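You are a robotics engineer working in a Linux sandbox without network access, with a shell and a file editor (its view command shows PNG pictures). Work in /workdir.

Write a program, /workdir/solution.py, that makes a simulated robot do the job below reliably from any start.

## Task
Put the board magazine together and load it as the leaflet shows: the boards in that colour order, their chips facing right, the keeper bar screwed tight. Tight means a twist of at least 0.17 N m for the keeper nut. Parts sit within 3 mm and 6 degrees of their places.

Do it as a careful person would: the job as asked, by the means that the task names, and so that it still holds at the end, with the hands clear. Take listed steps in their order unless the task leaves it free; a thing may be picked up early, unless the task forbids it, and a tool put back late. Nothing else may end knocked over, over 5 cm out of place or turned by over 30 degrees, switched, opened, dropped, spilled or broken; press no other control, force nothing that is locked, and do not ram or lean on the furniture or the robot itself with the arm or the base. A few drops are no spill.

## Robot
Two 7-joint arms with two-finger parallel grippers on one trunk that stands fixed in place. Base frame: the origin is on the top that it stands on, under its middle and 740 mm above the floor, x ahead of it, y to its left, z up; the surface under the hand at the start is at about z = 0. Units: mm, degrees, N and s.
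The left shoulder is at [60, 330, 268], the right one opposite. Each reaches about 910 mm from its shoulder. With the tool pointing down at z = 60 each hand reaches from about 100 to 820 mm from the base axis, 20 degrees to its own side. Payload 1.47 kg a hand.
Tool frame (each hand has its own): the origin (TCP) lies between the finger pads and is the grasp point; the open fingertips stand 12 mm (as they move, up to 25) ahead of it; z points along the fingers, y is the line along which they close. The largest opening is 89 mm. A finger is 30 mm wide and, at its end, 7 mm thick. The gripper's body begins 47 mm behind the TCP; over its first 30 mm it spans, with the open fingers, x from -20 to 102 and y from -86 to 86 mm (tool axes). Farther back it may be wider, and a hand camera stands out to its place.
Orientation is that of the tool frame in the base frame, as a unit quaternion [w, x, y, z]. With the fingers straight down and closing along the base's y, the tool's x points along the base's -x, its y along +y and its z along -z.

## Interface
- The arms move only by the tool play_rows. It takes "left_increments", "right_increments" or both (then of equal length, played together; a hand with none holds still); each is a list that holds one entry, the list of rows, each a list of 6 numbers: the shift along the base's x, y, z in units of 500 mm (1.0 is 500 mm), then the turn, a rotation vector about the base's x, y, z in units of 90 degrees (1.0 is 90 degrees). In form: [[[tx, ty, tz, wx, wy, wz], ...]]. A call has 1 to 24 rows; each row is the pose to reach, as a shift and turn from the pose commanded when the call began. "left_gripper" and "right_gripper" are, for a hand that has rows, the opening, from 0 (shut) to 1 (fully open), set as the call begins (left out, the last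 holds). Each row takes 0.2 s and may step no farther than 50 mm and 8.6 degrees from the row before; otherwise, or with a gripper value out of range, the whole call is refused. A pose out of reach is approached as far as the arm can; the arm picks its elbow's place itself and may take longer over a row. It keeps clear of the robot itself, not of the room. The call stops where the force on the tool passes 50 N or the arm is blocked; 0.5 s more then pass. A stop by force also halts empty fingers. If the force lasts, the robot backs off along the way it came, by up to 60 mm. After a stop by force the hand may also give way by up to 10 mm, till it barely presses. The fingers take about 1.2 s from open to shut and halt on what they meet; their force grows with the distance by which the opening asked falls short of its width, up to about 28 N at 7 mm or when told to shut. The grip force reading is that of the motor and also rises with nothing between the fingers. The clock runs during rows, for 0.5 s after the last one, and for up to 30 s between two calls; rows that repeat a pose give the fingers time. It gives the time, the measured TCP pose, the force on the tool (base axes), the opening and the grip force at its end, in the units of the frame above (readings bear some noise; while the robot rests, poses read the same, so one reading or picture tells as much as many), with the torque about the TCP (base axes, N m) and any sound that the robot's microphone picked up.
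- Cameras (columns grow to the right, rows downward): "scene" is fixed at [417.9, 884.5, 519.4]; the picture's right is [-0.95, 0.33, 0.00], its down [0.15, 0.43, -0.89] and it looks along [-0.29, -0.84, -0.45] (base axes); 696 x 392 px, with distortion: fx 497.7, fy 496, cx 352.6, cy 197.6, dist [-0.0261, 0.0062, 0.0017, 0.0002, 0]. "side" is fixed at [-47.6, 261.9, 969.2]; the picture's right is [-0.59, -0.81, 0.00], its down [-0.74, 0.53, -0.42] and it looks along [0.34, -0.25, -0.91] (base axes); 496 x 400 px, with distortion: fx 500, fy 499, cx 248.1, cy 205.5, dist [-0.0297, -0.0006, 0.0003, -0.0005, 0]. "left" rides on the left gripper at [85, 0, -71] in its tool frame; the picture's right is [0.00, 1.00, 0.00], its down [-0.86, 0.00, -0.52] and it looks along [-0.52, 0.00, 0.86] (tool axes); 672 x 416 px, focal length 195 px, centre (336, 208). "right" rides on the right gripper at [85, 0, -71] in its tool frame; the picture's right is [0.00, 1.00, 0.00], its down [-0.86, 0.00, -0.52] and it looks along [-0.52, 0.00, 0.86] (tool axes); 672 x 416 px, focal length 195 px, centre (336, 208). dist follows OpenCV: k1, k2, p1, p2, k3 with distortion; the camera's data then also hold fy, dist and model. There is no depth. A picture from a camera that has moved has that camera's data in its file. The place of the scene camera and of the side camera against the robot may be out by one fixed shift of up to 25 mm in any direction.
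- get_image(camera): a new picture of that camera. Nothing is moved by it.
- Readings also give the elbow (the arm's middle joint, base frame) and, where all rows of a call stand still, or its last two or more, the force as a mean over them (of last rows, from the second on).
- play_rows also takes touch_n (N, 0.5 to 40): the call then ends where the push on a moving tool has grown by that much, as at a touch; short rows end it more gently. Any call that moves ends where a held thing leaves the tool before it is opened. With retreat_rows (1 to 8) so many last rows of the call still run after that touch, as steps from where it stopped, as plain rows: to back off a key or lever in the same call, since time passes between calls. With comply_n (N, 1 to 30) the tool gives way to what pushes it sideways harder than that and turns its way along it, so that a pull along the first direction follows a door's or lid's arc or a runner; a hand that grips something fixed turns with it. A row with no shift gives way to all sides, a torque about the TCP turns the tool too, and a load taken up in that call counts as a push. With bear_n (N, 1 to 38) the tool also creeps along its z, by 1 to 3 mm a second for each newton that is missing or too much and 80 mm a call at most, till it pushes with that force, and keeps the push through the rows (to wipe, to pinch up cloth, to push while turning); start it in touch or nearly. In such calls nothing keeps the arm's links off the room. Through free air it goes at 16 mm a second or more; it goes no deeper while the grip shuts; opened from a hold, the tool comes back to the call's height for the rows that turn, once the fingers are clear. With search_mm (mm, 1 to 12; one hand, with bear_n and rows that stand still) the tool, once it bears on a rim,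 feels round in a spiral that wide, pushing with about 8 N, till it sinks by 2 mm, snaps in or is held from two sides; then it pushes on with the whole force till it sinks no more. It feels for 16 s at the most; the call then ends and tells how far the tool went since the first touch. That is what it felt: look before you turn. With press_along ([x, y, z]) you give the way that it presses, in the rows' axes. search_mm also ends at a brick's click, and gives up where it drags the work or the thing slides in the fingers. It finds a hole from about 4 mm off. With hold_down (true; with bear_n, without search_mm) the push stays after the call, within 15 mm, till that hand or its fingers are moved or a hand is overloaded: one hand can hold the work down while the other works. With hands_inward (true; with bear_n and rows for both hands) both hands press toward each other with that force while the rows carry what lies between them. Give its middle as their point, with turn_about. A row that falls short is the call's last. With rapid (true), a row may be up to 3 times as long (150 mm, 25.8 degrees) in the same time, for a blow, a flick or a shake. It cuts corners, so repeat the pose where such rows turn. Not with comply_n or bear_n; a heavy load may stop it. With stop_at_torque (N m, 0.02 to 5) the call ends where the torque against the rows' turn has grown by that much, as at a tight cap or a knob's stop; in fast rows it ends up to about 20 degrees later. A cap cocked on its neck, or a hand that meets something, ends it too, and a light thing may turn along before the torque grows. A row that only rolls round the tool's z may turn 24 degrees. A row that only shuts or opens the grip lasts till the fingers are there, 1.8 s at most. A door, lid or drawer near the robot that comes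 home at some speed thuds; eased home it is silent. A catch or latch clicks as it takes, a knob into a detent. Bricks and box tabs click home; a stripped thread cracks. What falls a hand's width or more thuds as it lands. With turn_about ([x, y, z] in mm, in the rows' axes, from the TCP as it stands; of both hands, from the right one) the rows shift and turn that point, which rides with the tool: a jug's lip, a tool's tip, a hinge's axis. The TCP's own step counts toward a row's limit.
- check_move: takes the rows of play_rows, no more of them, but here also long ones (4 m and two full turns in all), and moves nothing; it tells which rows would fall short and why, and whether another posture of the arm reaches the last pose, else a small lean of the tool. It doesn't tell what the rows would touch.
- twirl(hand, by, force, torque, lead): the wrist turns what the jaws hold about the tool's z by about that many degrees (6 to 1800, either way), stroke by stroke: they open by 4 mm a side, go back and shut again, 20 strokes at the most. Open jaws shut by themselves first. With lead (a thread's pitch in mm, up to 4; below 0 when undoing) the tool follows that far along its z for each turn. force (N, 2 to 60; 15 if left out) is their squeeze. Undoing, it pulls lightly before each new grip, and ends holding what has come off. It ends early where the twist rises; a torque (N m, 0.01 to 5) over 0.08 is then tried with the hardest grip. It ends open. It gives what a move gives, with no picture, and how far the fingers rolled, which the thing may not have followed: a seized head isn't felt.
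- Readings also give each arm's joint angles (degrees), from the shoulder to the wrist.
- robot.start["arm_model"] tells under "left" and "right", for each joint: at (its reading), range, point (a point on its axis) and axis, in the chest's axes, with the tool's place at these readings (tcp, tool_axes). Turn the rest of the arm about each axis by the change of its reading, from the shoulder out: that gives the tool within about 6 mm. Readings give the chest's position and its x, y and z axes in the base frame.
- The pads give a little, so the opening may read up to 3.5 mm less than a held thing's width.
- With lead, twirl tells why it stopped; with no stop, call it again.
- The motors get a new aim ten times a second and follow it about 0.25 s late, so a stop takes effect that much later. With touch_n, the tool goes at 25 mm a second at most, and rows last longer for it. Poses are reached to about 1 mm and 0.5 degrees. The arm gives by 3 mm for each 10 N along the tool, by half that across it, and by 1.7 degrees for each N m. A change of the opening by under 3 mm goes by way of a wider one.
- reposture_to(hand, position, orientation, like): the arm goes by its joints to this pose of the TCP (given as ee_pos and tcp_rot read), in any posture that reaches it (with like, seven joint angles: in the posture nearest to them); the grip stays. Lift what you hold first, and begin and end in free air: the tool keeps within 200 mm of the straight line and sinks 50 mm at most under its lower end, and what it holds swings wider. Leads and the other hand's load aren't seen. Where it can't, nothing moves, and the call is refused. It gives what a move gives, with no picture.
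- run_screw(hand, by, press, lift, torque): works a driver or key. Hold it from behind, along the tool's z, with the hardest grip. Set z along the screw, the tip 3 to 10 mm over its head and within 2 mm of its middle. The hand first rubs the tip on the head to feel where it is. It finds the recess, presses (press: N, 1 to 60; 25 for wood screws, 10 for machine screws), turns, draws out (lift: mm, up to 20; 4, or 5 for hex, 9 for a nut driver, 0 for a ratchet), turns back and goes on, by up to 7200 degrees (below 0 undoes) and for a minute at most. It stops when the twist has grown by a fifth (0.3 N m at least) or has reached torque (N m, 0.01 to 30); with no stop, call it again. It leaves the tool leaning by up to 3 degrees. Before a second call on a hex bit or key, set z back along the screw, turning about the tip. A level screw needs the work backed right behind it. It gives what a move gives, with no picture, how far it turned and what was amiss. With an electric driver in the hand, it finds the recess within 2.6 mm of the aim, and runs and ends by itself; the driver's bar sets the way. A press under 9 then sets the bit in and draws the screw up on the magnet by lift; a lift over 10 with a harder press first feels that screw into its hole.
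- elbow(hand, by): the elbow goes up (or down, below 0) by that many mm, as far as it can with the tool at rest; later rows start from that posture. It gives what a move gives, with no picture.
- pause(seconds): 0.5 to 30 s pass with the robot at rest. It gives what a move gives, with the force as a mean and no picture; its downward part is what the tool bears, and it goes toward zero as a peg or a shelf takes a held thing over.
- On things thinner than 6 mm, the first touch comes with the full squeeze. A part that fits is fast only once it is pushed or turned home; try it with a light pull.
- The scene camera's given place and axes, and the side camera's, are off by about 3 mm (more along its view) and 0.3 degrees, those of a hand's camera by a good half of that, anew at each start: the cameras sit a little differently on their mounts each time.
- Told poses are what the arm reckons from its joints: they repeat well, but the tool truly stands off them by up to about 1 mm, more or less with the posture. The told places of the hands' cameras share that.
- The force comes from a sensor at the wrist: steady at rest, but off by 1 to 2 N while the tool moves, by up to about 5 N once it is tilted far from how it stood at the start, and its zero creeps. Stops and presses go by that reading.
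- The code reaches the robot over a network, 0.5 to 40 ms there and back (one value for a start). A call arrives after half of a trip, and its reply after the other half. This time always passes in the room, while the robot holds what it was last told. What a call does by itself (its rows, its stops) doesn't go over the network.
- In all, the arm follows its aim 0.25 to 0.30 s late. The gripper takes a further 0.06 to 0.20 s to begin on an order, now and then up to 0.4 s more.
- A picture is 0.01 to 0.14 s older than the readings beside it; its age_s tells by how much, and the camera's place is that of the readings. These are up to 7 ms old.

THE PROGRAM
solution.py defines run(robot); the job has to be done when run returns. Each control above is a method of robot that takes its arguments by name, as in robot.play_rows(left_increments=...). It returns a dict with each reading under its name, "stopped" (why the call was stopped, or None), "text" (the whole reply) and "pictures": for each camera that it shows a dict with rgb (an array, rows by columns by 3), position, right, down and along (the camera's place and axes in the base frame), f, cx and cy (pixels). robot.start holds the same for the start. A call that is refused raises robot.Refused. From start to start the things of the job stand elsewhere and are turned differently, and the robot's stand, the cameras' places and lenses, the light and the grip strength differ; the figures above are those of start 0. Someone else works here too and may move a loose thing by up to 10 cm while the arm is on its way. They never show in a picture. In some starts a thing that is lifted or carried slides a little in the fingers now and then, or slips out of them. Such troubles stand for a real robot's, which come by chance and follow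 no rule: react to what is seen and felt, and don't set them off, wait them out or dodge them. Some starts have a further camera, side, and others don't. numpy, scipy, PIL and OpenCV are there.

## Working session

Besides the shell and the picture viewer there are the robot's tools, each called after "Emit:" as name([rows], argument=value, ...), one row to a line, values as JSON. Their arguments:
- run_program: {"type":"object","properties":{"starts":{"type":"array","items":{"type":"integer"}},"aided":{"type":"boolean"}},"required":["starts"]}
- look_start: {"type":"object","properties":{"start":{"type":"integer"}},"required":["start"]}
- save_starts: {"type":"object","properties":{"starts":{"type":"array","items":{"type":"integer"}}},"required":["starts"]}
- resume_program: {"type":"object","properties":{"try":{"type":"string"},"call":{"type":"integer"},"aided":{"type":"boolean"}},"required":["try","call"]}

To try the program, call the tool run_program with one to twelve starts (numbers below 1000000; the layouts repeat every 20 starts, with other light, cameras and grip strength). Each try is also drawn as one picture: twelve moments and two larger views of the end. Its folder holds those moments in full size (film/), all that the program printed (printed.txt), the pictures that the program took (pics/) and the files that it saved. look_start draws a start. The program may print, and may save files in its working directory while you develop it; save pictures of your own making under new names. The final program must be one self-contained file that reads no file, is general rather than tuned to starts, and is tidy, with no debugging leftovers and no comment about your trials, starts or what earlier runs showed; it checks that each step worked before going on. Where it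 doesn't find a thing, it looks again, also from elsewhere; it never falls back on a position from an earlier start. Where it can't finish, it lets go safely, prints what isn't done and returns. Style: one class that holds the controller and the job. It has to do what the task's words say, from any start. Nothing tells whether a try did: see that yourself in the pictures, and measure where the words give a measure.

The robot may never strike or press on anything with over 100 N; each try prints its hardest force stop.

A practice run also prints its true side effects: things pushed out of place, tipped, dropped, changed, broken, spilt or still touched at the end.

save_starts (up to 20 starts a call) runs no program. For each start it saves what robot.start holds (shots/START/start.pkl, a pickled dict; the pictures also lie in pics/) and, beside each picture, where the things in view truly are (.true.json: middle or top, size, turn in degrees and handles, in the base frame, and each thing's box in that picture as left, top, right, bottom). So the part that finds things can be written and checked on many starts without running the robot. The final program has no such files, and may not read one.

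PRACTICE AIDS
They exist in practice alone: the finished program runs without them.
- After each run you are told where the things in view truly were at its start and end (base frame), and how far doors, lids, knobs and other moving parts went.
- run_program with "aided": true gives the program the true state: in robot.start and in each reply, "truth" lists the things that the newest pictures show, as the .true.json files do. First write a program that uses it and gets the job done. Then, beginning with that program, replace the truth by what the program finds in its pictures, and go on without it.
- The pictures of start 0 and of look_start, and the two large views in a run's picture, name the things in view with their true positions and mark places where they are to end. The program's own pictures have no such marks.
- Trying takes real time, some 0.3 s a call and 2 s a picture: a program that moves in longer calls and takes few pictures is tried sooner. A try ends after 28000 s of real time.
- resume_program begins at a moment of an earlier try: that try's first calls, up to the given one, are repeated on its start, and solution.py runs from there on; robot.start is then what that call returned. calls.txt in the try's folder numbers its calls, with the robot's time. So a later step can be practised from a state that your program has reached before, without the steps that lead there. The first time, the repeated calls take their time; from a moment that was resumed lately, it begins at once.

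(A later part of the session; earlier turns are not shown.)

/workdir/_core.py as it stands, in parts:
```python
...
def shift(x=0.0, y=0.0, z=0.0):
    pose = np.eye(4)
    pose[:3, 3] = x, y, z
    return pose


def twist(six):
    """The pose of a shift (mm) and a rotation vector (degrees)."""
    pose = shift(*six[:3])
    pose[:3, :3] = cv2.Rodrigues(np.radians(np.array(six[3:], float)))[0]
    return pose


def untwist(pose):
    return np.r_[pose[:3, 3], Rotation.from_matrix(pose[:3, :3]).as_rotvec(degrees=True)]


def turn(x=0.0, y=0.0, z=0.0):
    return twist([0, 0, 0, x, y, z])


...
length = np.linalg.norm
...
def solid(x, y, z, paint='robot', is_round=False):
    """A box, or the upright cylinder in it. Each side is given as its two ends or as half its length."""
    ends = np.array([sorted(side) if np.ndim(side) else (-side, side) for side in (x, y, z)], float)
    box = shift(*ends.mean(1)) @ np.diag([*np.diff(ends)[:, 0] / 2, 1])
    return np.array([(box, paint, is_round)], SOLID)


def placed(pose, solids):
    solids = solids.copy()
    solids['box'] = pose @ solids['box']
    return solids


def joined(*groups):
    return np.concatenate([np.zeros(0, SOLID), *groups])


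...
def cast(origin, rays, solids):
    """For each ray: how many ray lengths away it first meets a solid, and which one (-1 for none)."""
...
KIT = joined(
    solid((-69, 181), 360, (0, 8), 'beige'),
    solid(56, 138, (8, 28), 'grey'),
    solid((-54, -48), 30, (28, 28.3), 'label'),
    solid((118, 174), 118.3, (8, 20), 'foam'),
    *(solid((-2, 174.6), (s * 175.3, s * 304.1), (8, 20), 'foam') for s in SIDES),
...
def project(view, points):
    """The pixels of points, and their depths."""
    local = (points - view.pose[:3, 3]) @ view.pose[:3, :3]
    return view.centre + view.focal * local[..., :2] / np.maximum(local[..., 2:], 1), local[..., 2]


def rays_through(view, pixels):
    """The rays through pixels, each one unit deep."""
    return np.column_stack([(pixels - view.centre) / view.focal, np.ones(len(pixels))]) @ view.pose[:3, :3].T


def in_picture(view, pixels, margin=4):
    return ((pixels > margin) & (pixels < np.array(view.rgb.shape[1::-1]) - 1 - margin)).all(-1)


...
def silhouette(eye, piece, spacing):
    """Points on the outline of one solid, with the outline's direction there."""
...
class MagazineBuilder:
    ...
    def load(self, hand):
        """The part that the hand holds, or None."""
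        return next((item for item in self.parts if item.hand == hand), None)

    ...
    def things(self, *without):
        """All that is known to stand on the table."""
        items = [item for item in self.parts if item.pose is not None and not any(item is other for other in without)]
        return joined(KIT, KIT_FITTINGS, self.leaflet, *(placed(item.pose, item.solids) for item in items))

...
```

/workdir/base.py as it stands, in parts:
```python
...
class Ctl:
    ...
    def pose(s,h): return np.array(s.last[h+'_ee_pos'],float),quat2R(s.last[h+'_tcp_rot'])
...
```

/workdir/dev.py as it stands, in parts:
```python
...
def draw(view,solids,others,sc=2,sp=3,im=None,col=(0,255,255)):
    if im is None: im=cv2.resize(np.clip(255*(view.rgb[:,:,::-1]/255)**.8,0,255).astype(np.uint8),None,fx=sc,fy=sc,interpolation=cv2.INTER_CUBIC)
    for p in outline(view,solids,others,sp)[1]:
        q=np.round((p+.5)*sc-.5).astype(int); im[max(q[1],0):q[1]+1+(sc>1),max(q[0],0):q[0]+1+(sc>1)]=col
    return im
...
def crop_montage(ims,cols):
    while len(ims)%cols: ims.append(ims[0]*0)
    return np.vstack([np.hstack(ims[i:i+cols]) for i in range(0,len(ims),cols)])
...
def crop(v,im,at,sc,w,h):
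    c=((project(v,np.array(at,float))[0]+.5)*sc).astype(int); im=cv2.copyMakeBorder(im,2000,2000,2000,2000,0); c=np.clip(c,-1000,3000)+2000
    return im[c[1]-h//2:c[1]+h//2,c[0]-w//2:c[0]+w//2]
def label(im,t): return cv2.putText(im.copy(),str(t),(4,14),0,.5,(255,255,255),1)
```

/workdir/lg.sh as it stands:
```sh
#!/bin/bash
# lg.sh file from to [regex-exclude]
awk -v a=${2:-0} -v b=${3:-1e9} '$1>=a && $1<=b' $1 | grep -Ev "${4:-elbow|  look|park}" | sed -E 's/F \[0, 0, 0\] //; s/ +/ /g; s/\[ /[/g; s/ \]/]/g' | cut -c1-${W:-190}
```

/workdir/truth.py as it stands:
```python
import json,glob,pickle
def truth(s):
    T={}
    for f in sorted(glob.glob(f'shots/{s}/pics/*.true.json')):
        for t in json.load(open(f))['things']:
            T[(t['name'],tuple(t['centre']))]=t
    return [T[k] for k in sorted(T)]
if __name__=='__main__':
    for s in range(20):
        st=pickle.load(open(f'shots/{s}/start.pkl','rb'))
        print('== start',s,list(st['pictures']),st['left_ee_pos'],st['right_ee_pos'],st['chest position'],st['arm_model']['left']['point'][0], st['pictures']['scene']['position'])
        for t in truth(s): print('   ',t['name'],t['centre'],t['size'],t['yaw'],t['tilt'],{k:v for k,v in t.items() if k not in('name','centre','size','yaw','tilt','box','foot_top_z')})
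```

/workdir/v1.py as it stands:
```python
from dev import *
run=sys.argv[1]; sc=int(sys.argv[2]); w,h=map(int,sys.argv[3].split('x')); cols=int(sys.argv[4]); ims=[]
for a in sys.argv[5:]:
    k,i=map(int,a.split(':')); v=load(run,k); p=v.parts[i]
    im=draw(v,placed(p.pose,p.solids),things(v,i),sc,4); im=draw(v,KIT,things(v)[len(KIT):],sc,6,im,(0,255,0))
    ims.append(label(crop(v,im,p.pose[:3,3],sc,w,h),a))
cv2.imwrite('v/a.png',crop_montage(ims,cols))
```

View /workdir/v/a.png

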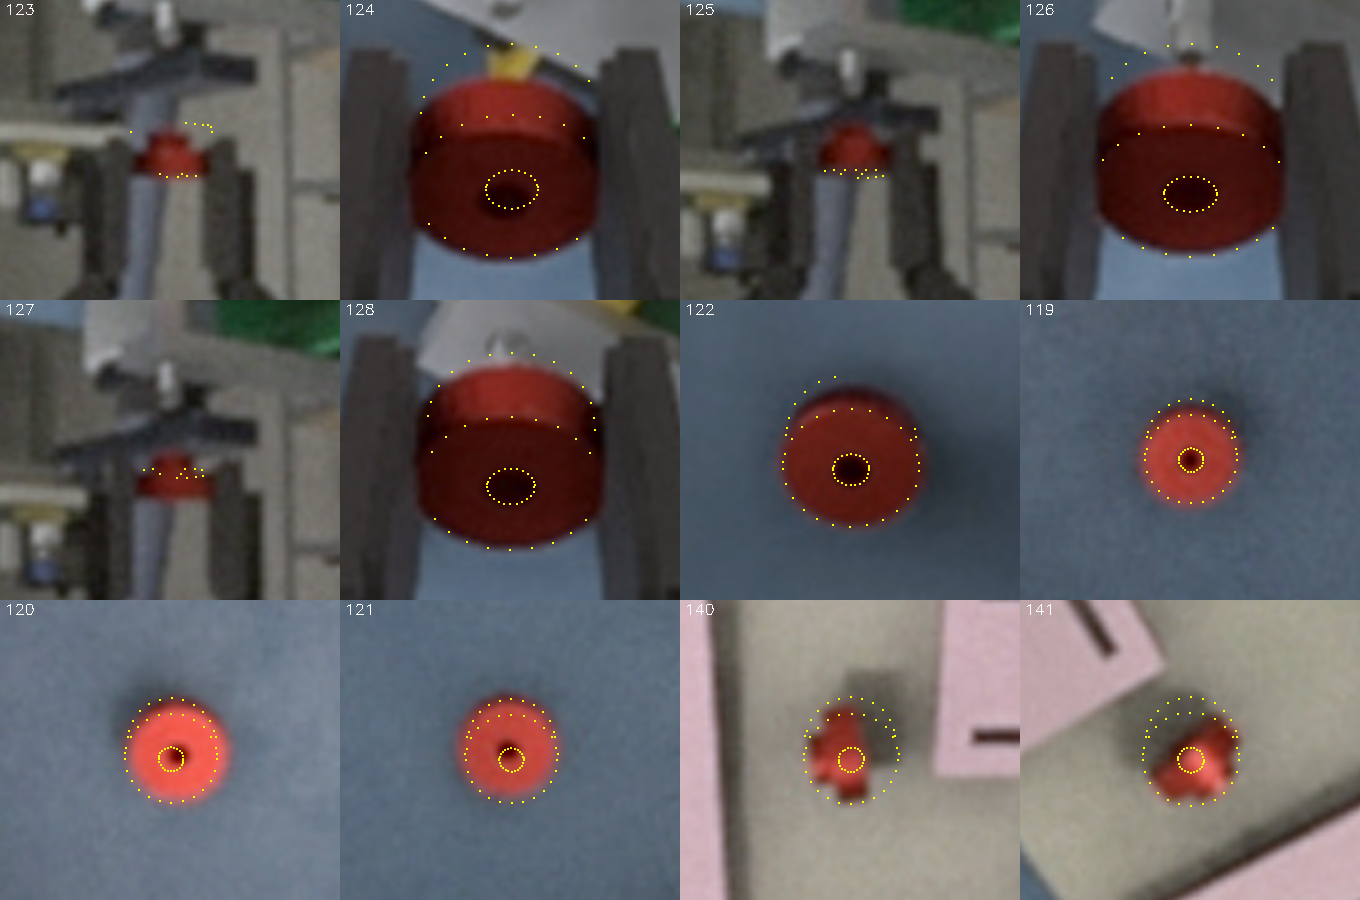

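```bash
cd /workdir && cat > t9.py <<'E'
from dev import *
import _core
def nut(t,rh,hole=3.2):
    return joined(solid(12,12,(7-t,7),'red',True),solid(rh,rh,(-7,7-t),'red',True),solid(hole,hole,(7,7.04),'black',True))
def cover(v,S,at):
    # soft redness error
    c=project(v,at)[0].astype(int); R=int(30*195/project(v,at)[1]*.7)+3
    ss=3; rr,cc=np.mgrid[0:(2*R)*ss,0:(2*R)*ss]; px=np.column_stack([(cc.ravel()+.5)/ss-.5+c[0]-R,(rr.ravel()+.5)/ss-.5+c[1]-R])
    rays=rays_through(v,px); d=cast(v.pose[:3,3],rays,S)[0]
    near=v.robot[length(v.robot['box'][:,:3,3]-at,axis=1)<60]
    dr=cast(v.pose[:3,3],rays,near)[0] if len(near) else np.inf
    m=cv2.resize(((d<dr)&np.isfinite(d)).reshape(rr.shape).astype(np.float32),(2*R,2*R),interpolation=cv2.INTER_AREA); m=cv2.GaussianBlur(m,(0,0),.8)
    im=v.rgb[c[1]-R:c[1]+R,c[0]-R:c[0]+R]; red=np.clip((im[...,0]-im[...,1])/(im[...,0]+8)/.62,0,1)
    return m,red
from scipy.optimize import minimize
VA=[load('014_start25',k) for k in (123,124)]; VB=[load('014_start25',k) for k in (140,141,142)]
for t,rh in [(7,5),(8,6),(8,7),(9,6),(9,7),(10,6),(10,8)]:
    out=[]
    for V,T0 in ((VA,VA[1].parts[13].pose),(VB,shift(122,139,20)@turn(y=90))):
        def cost(x):
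            T=T0@twist([*x[:3],x[3]*4,x[4]*4,0]); return sum(((lambda m,r:((m-r)**2).sum())(*cover(v,placed(T,nut(t,rh)),T0[:3,3]))) for v in V)
        r=minimize(cost,np.zeros(5),method='Nelder-Mead',options=dict(initial_simplex=np.vstack([np.zeros(5),2*np.eye(5)]),maxfev=220))
        out.append((round(r.fun,1),untwist(T0@twist([*r.x[:3],r.x[3]*4,r.x[4]*4,0])).round(1)))
    print(t,rh,*out)
E
time python3 t9.py; python3 - <<'E'
from dev import *
ims=[]
for k,at in [(123,None),(125,None),(127,None),(140,(124,140,18)),(141,(124,140,18)),(142,(124,140,18))]:
    v=load('014_start25',k); p=v.parts[13]; T=p.pose if at is None else shift(*at)
    ims.append(label(crop(v,draw(v,KIT[:1],things(v,13),10,300),T[:3,3],10,340,300),k))
cv2.imwrite('v/a.png',crop_montage(ims,3))
E
```

```text
7 5 (np.float64(31.2), array([ -0.3, 124.4, 169.1,   0.7,   2.2,  89.8])) (np.float64(158.7), array([122.2, 141.6,  17.9, -33.3,  97.3,  33.3]))
8 6 (np.float64(24.9), array([  0.7, 125. , 170.6,  -2.2,  -1.8,  89.8])) (np.float64(96.9), array([124.2, 140.2,  18.7, -81. ,  69.7,  81. ]))
8 7 (np.float64(24.8), array([  0.7, 125. , 170.6,  -3.1,  -2.8,  89.8])) (np.float64(122.9), array([123.1, 140.5,  16.9, -47.6, 117.1,  47.6]))
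9 6 (np.float64(25.6), array([ -0. , 124.5, 170. ,  -4.2,  -5. ,  89.7])) (np.float64(118.4), array([123.7, 140.4,  18. , -61.4, 106.4,  61.4]))
9 7 (np.float64(25.9), array([  0.3, 124.7, 170.4,  -3.7,  -5.3,  89.7])) (np.float64(148.2), array([123.1, 140.9,  13.1, -38.3, 111.1,  38.3]))
10 6 (np.float64(30.1), array([ -0.5, 124.2, 169.9,  -4.9,  -7.9,  89.6])) (np.float64(55.2), array([123.6, 143.5,  18.5,  62.5,  79.2, -62.5]))
10 8 (np.float64(33.9), array([ -0.1, 124.5, 170.4,  -4.2,  -8.4,  89.6])) (np.float64(122.3), array([123.6, 140.8,  17.2, -58.6, 103.1,  58.6]))
real	1m32.851s
user	1m32.919s
sys	0m0.072s
```

View /workdir/v/a.png

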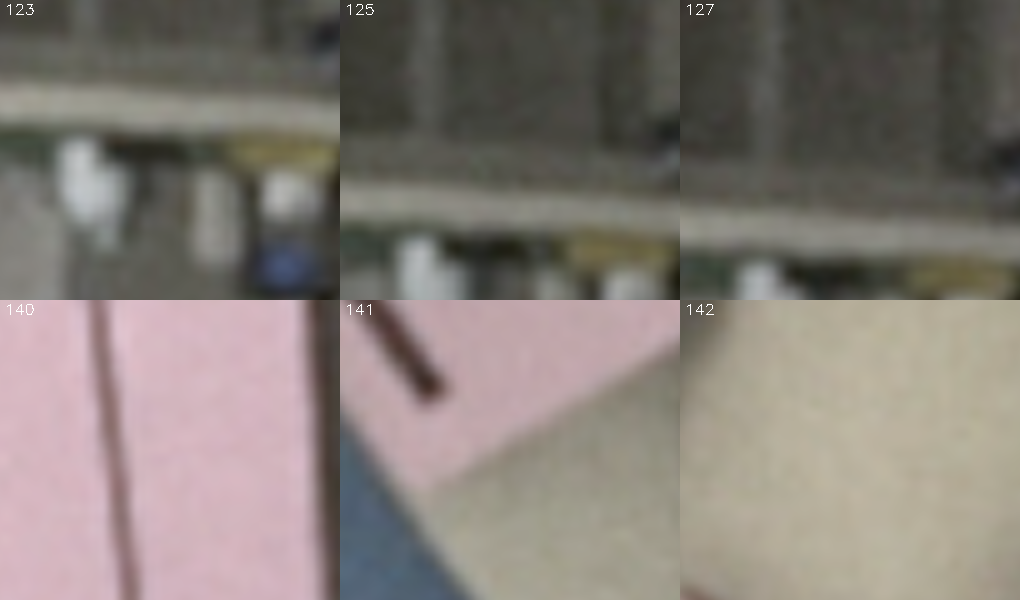

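```bash
cd /workdir && sed -i 's/im=cv2.copyMakeBorder(im,2000,2000,2000,2000,0); c=np.clip(c,-1000,3000)+2000/c=np.clip(c,0,im.shape[1::-1])+800; im=cv2.copyMakeBorder(im,800,800,800,800,0)/' dev.py && sed -i 's/for t,rh in .*/for t,rh in [(7,6),(8,6),(8,7),(9,6),(9,7)]:/; s/for V,T0 in .*/for V,T0 in ((VB,twist([123.6,143.5,19.5,62.5,79.2,-62.5])),):/' t9.py && python3 t9.py; python3 - <<'E'
from dev import *
ims=[]
for k,at in [(123,None),(125,None),(127,None),(140,(124,140,18)),(141,(124,140,18)),(142,(124,140,18))]:
    v=load('014_start25',k); p=v.parts[13]; T=p.pose if at is None else shift(*at)
    ims.append(label(crop(v,draw(v,KIT[:1],things(v,13),9,300),T[:3,3],9,300,240),k))
cv2.imwrite('v/a.png',crop_montage(ims,3))
E
```

```text
7 6 (np.float64(46.6), array([123.5, 144.1,  18.7,  65.3,  79.1, -64.1]))
8 6 (np.float64(42.2), array([123.5, 143.8,  18.8,  64.3,  79. , -63.6]))
8 7 (np.float64(42.4), array([123.6, 143.7,  18.7,  64.7,  78.7, -64.2]))
9 6 (np.float64(41.9), array([123.5, 143.6,  18.7,  64.3,  78.6, -64.1]))
9 7 (np.float64(43.2), array([123.6, 143.4,  18.6,  63.3,  78.7, -63.5]))
```

View /workdir/v/a.png

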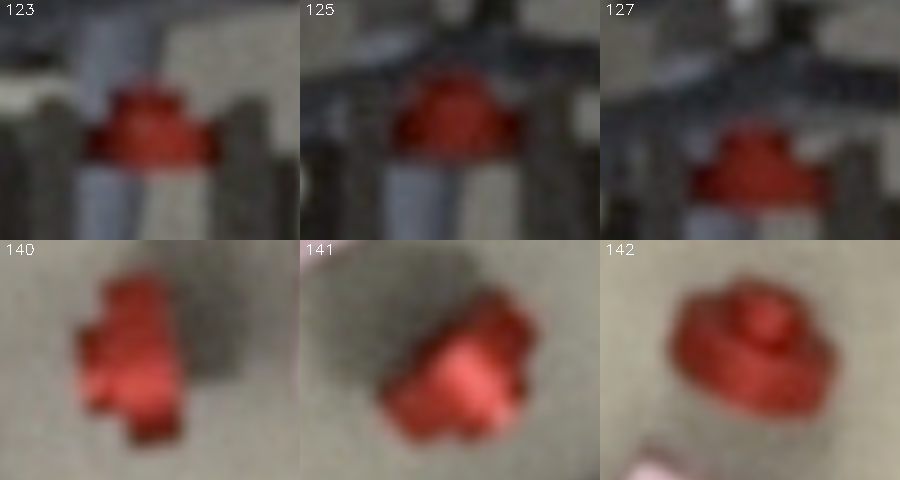

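```bash
cd /workdir && W=200 ./lg.sh runs/014_start25/log.txt 584 601 "park|fit reg" | sed -E 's/stopped in row/stop/; s/kit \[.*//' | tail -12;  W=230 ./lg.sh runs/014_start20/log.txt 150 220 "fit reg|look" | sed -E 's/stopped in row/stop/; s/kit \[.*//' | uniq | head -24; cat m/out_*
```

```text
 584.5 51 INSTALL bar12 goal [0. 0. 121. 0. 0. 90.]
 584.5 51 take bar12 left cost 7.1 op 33.25 w 23.25 tip [0. 0.6 -2.4] z [-2.6 0. -9.7] x [0. 10. 0.]
 586.2 51 l elbow {'by': 150} [0.2 -78.7 191.1] F [0.3, -0.1, 0.2] op 12.8 [20, -12, 35, 134, 8, 56, 52] 
 591.3 51 l play_ [104.7 -5.1 128.4] F [0.3, 0.0, 0.6] op 36.7 [9, 8, 26, 124, 6, 60, 119] 
 592.4 51 l play_ [108.9 0.2 99.4] F [-0.1, 0.2, 0.0] op 36.7 [10, 12, 25, 125, 4, 57, 122] 
 593.3 51 l elbow {'by': 150} [109. 0.3 99.6] F [-0.1, 0.3, 0.1] op 36.7 [10, 12, 25, 125, 4, 56, 122] 
 593.3 51 look 106 l True [126.5 86.8 166.6] 
 593.3 52 likeliest 1 1 [88.5 2. 20.7 2.8 2.8 90.] lean 4 0.89 6801
 595.6 52 l play_ [101.7 2. 59.2] F [0.2, 0.1, 0.2] op 33.2 [10, 18, 24, 125, 4, 54, 122] 
 597.9 52 l play_ {'touch_n': 6} [97.3 1.9 45.1] F [0.1, -0.3, 0.9] op 33.2 [10, 19, 24, 126, 4, 52, 122] stop 8 (left hand): the force on the tool changed by as much as was asked; the comma
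 599.2 52 l play_ [97.9 1.5 46.6] F [0.1, -0.1, 4.0] op 0.0 [10, 19, 24, 126, 4, 52, 122] 
 600.6 52 l play_ [96.4 1.9 44.4] F [-1.7, 0.7, 0.6] op 32.8 [10, 19, 24, 127, 4, 52, 122] 
 154.4 17 r play_ {'bear_n': 10, 'search_mm': 3} [34.8 3.1 87.2] F [-0.2, -0.3, 0.7] op 7.1 [40, 19, 27, 119, -15, 46, -13] stop 2 (right hand): it sank and bears again, or is held from two sides; the commanded pose is n
 155.4 17 r play_ {'touch_n': 5} [34.8 2.8 88.] F [0.2, 0.5, -1.3] op 7.1 [40, 19, 27, 119, -15, 46, -13] 
 155.4 17 lowered True [-1. -2.2 -0.3 -2.8 -1.7 0.1]
 156.3 17 r play_ [34.9 2.9 88.1] F [0.2, -0.1, -0.2] op 12.4 [40, 19, 27, 119, -15, 46, -13] 
 157.9 18 fit inspect 2 0.74 moved [0.9 -1.9 -0.8 0.4 0.4 -0.] at [36.4 -0.9 49.1 0.7 -0. -90.]
 157.9 18 HOME wall1 [-1.9 -0.9 -0.9] 0.6
 157.9 18 INSTALL plate2 goal [0. 95.1 64. 0. 0. -0.8]
 157.9 18 take plate2 right cost 4.9 op 22 w 4 tip [-15. 0. 6.] z [0. 0. -10.] x [0. 10. 0.]
 159.8 18 r elbow {'by': 150} [33. 4.9 148.2] F [0.2, -0.2, -0.2] op 12.4 [38, 13, 30, 116, -11, 54, -16] 
 159.8 18 noroute right from [33. 4.9 148.2] [38. 13. 30. 116. -11. 54. -16.] to [-36. 210. 120.6] [78. 48. -0. 65. -0. 68. -12.] gap 20 piece 0 vs beige [56. 0. 4.]
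 159.8 18 park left
 160.7 18 l elbow {'by': 150} [148.1 75.9 197.4] F [0.0, -0.1, -0.3] op 69.9 [-29, -10, 39, 130, 24, 78, 33] 
 165.4 18 r elbow {'by': 150} [33.1 4.8 148.2] F [0.4, -0.2, -0.2] op 12.4 [38, 13, 30, 116, -11, 54, -16] 
 168.0 18 r play_ [-30.8 206.4 171.] F [0.1, -0.2, 0.0] op 21.6 [63, 48, 26, 60, -20, 76, -4] 
 168.0 18 !! take the right arm did not get there: it fell short
 168.0 18 take plate2 right cost 6.0 op 22 w 4 tip [15. 0. 6.] z [0. 0. -10.] x [0. 10. 0.]
 169.2 18 r elbow {'by': 150} [-31.6 206.2 171.5] F [0.1, -0.3, 0.2] op 21.6 [70, 46, 13, 60, -9, 75, -8] 
 171.0 18 r play_ [-36.7 240. 120.7] F [-0.1, -0.1, -0.4] op 21.6 [74, 58, 12, 47, -11, 76, -7] 
 171.0 19 likeliest 1 1 [-36.3 225.1 30.3 0.5 0.6 89.9] lean 1 0.99 428
 174.4 19 r play_ {'touch_n': 6} [-36.8 240.2 85.4] F [0.1, -0.5, -0.2] op 21.6 [56, 78, 77, 44, -73, 90, 8] 
 174.4 19 !! take the right arm did not get there: it fell short
 174.4 19 take plate2 right cost 10.9 op 22 w 4 tip [-15. 0. 6.] z [-0.1 -0. -10.] x [0. 10. -0.]
 175.4 19 r elbow {'by': 150} [-36.8 240.1 85.3] F [0.3, -0.4, -0.2] op 21.6 [56, 78, 77, 44, -73, 90, 8] 
 175.4 19 noroute right from [-36.8 240.1 85.3] [56. 78. 77. 44. -73. 90. 8.] to [-36.6 210.3 120.9] [78. 48. -0. 63. -0. 69. -12.] gap 20 piece 0 vs beige [56. 0. 4.]
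 1 MOCK 59 hand right wall10 -3.1 [138.1 0.4 101.6]
 15 the right hand has no free way; trying again
 1 stopped, as the keeper nut could not be put in. Not done: the keeper nuts
 1 1 sim 497 real 88 pictures 103
 1 MOCK 82 hand right wall11 -5.9 [-27.3 -0.5 87.7]
 1 the magazine is built, loaded and screwed tight
 1 10 sim 958 real 92 pictures 130
 1 the wall is not where it was; trying again
 1 MOCK 573 hand left fixed -1.9 [271.1 258.4 45.3]
 14 the left hand has no free way; trying again
 1 stopped, as the keeper nut could not be put in. Not done: the keeper nuts
 1 the left hand has no free way
 1 11 sim 580 real 93 pictures 107
 1 MOCK 517 hand left other -1.2 [-53.8 393.8 398.2]
 1 the magazine is built, loaded and screwed tight
 1 12 sim 992 real 97 pictures 124
 1 the magazine is built, loaded and screwed tight
 1 13 sim 965 real 85 pictures 126
 1 the magazine is built, loaded and screwed tight
 1 14 sim 979 real 88 pictures 126
 1 MOCK 61 hand right wall10 -3.6 [137.7 -0.2 101. ]
 2 the keeper nut cannot be made out in the fingers; trying again
 1 the magazine is built, loaded and screwed tight
 1 15 sim 953 real 85 pictures 128
 1 MOCK 133 hand left wall10 -5.9 [27.7 -0.7 87.7]
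 14 the right hand has no free way; trying again
 1 stopped, as the keeper nut could not be put in. Not done: the keeper nuts
 1 MOCK 549 hand left keeper nut14 -20.1 [-59.6 271.7 36.6]
 1 16 sim 569 real 84 pictures 104
 1 the wall is not where it was; trying again
 1 the magazine is built, loaded and screwed tight
 1 17 sim 1022 real 109 pictures 129
 1 MOCK 113 hand right wall11 -6.0 [-27.6 -0. 85.5]
 1 the magazine is built, loaded and screwed tight
 1 18 sim 988 real 93 pictures 129
 1 MOCK 61 hand right wall10 -3.6 [138.3 0.2 100.5]
 1 the magazine is built, loaded and screwed tight
 1 19 sim 961 real 98 pictures 126
 1 MOCK 78 hand right wall11 -3.4 [-29.6 0.7 87.2]
 1 the magazine is built, loaded and screwed tight
 1 2 sim 969 real 86 pictures 126
 14 the right hand has no free way; trying again
 1 stopped, as the keeper nut could not be put in. Not done: the keeper nuts
 1 MOCK 555 hand left keeper nut13 -30.6 [112. 328.6 34.5]
 1 3 sim 566 real 86 pictures 102
 1 MOCK 59 hand right wall10 -3.0 [136.8 0.4 101.5]
 1 the keeper nut cannot be made out in the fingers; trying again
 1 stopped, as the keeper nut cannot be passed to the other hand. Not done: the keeper nuts
 1 MOCK 554 hand left fixed -1.4 [-67.2 383.4 32.6]
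 1 4 sim 570 real 85 pictures 116
 1 MOCK 60 hand right wall10 -3.0 [137.9 -0.1 101.5]
 1 the magazine is built, loaded and screwed tight
 1 5 sim 953 real 91 pictures 127
 1 MOCK 90 hand left wall11 -3.0 [-30.7 -0.3 87.8]
 1 the magazine is built, loaded and screwed tight
 1 6 sim 992 real 90 pictures 126
 1 MOCK 74 hand right wall10 -3.0 [137.6 0.3 101.7]
 1 the magazine is built, loaded and screwed tight
 1 7 sim 1008 real 100 pictures 128
 1 the magazine is built, loaded and screwed tight
 1 8 sim 968 real 100 pictures 124
 1 the magazine is built, loaded and screwed tight
 1 9 sim 953 real 92 pictures 124
```

```bash
cd /workdir && cat > t10.py <<'E'
from dev import *
ims=[]
for k in (0,3,5,6,7):
    v=load('014_start20',k); 
    im=draw(v,KIT[:1],things(v),1,300)
    for piece in v.robot:
        pts=silhouette(v.pose[:3,3],piece,6)[0]
        if len(pts)==0: continue
        px,d=project(v,pts)
        for p in px[(d>30)&in_picture(v,px)].astype(int): im[p[1],p[0]]=(0,255,255)
    ims.append(label(im,k))
ims.append(cv2.resize(cv2.imread('runs/014_start20/film/'+sorted(__import__('os').listdir('runs/014_start20/film'))[-2]),(672,416)))
cv2.imwrite('v/a.png',crop_montage(ims,2))
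E
python3 t10.py; ls runs/014_start20/film
```

```text
00_0s.png
01_25s.png
02_41s.png
03_61s.png
04_77s.png
05_94s.png
06_106s.png
07_130s.png
08_146s.png
09_174s.png
10_194s.png
11_218s.png
```

View /workdir/v/a.png

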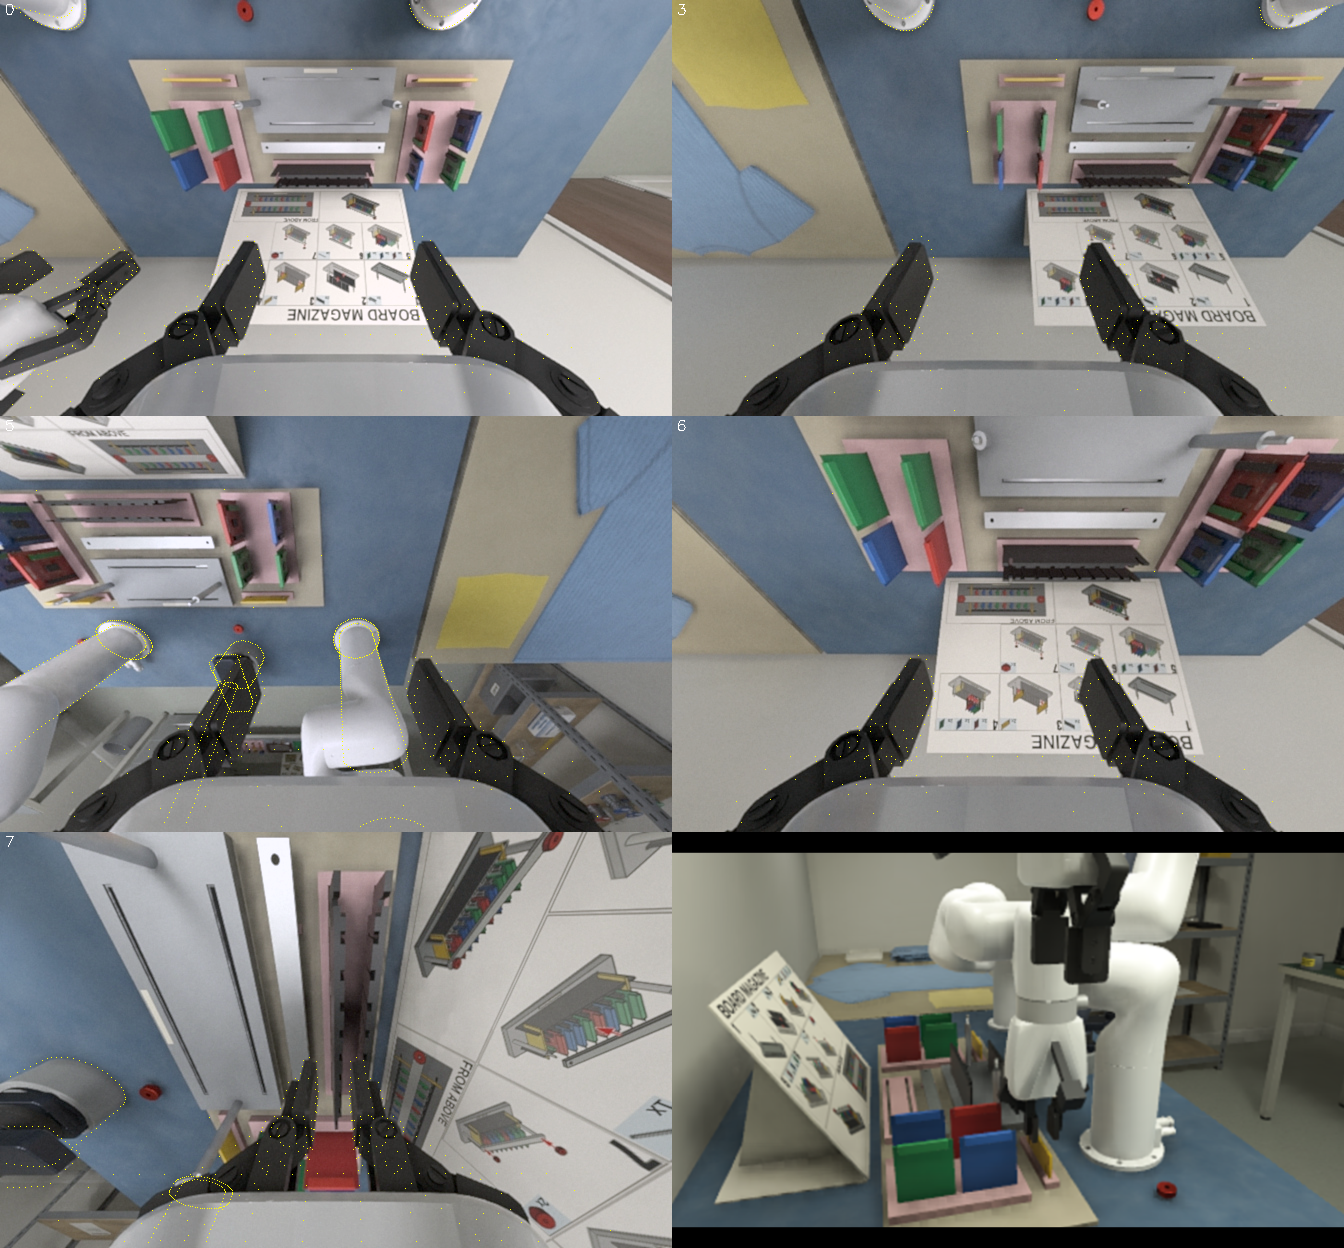

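```bash
cd /workdir && W=170 ./lg.sh runs/014_start20/log.txt 20 158 "fit reg|look|elbow|park|play_ \[" | sed -E 's/\[[-0-9]+, [-0-9, ]+\]//; s/stopped in row/stop/; s/kit \[.*//'; python3 v1.py 014_start20 3 660x440 2 13:1 14:1 15:1 16:1 
```

```text
 20.8 2 l play_ [64.7 148.7 391.1] F [0.1, -0.1, -0.6] op 88.8  
 25.5 3 mount [-1.4 -0.07 -0.93 0.16 -0.02 -0.07] ['[234.91 120.01 0.17 -0.12 -0.06 0.05]', '[234.56 120.92 -0.02 -0.09 -0.07 -0.]', '[235.14 120.39 -0.11 -0.04 -0.15 0.0
 28.5 3 r play_ [64.8 -272.1 390.4] F [-0.2, 0.0, 0.0] op 88.8  
 34.9 3 r play_ [96.3 -375.1 388.] F [-0.2, -0.3, -0.5] op 88.8  
 38.8 3 r play_ [93.9 -449.3 387.7] F [-0.1, -0.2, -0.1] op 88.8  
 46.0 3 r play_ [67.2 -395.2 389.] F [0.0, -0.6, 0.1] op 88.8  
 47.2 3 r play_ [65.2 -393. 388.9] F [-0.1, -0.2, -0.3] op 88.8  
 51.8 4 mount [1.01 -1.72 0.48 0.08 -0.01 -0.01] ['[233.91 120.19 0.42 -0.02 -0.1 0.16]', '[232.61 121.33 -0.59 -0.03 -0.11 0.26]', '[233.98 120.09 -1.28 -0.14 -0.03 0.14
 57.8 4 r play_ [206.1 -365.6 326.] F [-0.3, -0.4, -0.1] op 88.8  
 61.4 4 r play_ [99.9 -100.1 299.8] F [-0.1, -0.4, -0.4] op 88.8  
 62.2 4 racks ['red', 'blue', 'blue', 'green', 'green', 'red', 'green', 'blue'] ['green', 'green', 'blue', 'red', 'green', 'blue', 'blue', 'red']
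 62.2 7 likeliest 6 6 [-134.8 -124. 6.1 -0.9 4.4 -62.3] lean 4 0.44 499
 62.2 11 likeliest 6 6 [-179.6 328.9 9.4 -25.6 9.2 -97.5] lean 24 0.63 106
 62.2 11 INSTALL wall0 goal [-38.3 0. 50. 0. 0. 90.]
 62.2 11 take wall0 right cost 2.4 op 17 w 7 tip [0. -1.5 12.] z [0. 0. -10.] x [0. 10. 0.]
 74.4 11 r play_ [131. 0.5 141.2] F [0.1, -0.2, -0.1] op 21.2  
 75.2 12 likeliest 1 1 [130.9 0.5 43.8 2.1 2. 90.] lean 3 0.68 1797
 78.3 12 r play_ {'touch_n': 6} [134.2 0.1 97.6] F [0.2, -0.4, -0.2] op 21.2  
 79.7 12 r play_ [130.9 0.5 97.8] F [0.3, -0.4, -0.3] op 17.2  
 81.6 12 r play_ {'touch_n': 6} [130.8 0.1 80.2] F [0.3, -0.4, -0.5] op 17.2  
 82.8 12 r play_ [130.6 0.5 81.3] F [-0.1, -0.8, -0.4] op 7.1  
 93.5 12 l play_ [67.4 74.6 163.9] F [-0.1, 0.1, -0.6] op 69.9  
 94.3 13 fit line_up 2 0.94 moved [-0.4 0.6 0.3 0.5 0.1 0.1] at [-39.6 -1.3 88.4 0.2 0.6 90.1]
 96.2 13 fit line_up 2 0.9 moved [0.8 -0.4 0.5 0. -0. -0.1] at [-38.3 0.6 74.5 0.2 -0.3 90.2]
 97.8 13 lower drop 0 hold change [0.5 -0. -0. 0.5 -0.2 0.]
 99.8 13 r play_ {'touch_n': 5} [-37. -0.2 98.8] F [0.2, 0.1, 0.3] op 7.1  stop 7 (right hand): the force on the tool changed by a
 101.2 13 r play_ {'bear_n': 7} [-36.9 0. 98.8] F [-0.6, -2.8, 6.5] op 7.1  
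 106.0 14 r play_ {'bear_n': 10, 'search_mm': 3} [-38.9 -0.6 86.5] F [-0.4, -0.8, 1.0] op 7.1  stop 2 (right hand): it sank and be
 106.9 14 r play_ {'touch_n': 5} [-39. -0.4 86.9] F [0.0, -0.2, -1.1] op 7.1  
 106.9 14 lowered True [-1.1 1. 0.1 1.6 -1.2 -0.1]
 107.9 14 r play_ [-38.9 -0.3 86.9] F [0.0, 0.0, -0.2] op 12.8  
 109.6 14 fit inspect 2 0.84 moved [0.1 0.1 0.4 -0.5 0.1 0.1] at [-38.4 0.1 50.5 -0.4 -0.3 90.1]
 109.6 14 HOME wall0 [-0.1 0.1 0.5] 0.5
 109.6 14 INSTALL wall1 goal [38.3 0. 50. 0. 0. -90.]
 109.6 14 take wall1 right cost 1.3 op 25 w 7 tip [0. -1.5 12.] z [0. 0. -10.] x [-0. 10. 0.]
 119.7 14 r play_ [161.5 -0.1 140.5] F [-0.1, -0.2, -0.3] op 24.4  
 120.6 15 likeliest 1 1 [158.7 2.8 45. -0.6 2.1 -89.9] lean 2 0.74 1443
 123.7 15 r play_ {'touch_n': 6} [158.4 1.6 99.2] F [0.2, -0.5, -0.1] op 24.4  
 125.0 15 r play_ [156.4 1.9 99.2] F [0.0, -0.4, -0.5] op 24.4  
 127.0 15 r play_ {'touch_n': 6} [156.3 2.2 81.3] F [0.3, -0.7, -0.4] op 24.4  
 128.3 15 r play_ [160.2 1.4 82.] F [5.2, 0.0, -0.4] op 7.1  
 137.7 15 l play_ [146.9 75.7 196.7] F [-0.1, 0.1, 0.1] op 69.9  
 138.6 16 fit line_up 2 0.9 moved [3.9 4.3 -1.5 0.7 -0.7 -0.] at [42.8 -4.7 87.6 -0.1 -0.9 -90.1]
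 140.5 17 fit line_up 2 0.84 moved [0.4 0.2 0.1 -0. 0.1 0.] at [39.1 -0.4 74. 0.1 -0.2 -90.1]
 142.3 17 lower drop 0 hold change [3.6 0.1 -1.7 0.2 -0.9 0.1]
 144.2 17 r play_ {'touch_n': 5} [36.9 3.8 99.9] F [0.0, -1.1, 0.0] op 7.1  stop 7 (right hand): the force on the tool changed by
 145.6 17 r play_ {'bear_n': 7} [37.2 3.8 99.8] F [-1.0, -3.4, 5.5] op 7.1  
 154.4 17 r play_ {'bear_n': 10, 'search_mm': 3} [34.8 3.1 87.2] F [-0.2, -0.3, 0.7] op 7.1  stop 2 (right hand): it sank and bea
 155.4 17 r play_ {'touch_n': 5} [34.8 2.8 88.] F [0.2, 0.5, -1.3] op 7.1  
 155.4 17 lowered True [-1. -2.2 -0.3 -2.8 -1.7 0.1]
 156.3 17 r play_ [34.9 2.9 88.1] F [0.2, -0.1, -0.2] op 12.4  
 157.9 18 fit inspect 2 0.74 moved [0.9 -1.9 -0.8 0.4 0.4 -0.] at [36.4 -0.9 49.1 0.7 -0. -90.]
 157.9 18 HOME wall1 [-1.9 -0.9 -0.9] 0.6
 157.9 18 INSTALL plate2 goal [0. 95.1 64. 0. 0. -0.8]
 157.9 18 take plate2 right cost 4.9 op 22 w 4 tip [-15. 0. 6.] z [0. 0. -10.] x [0. 10. 0.]
```

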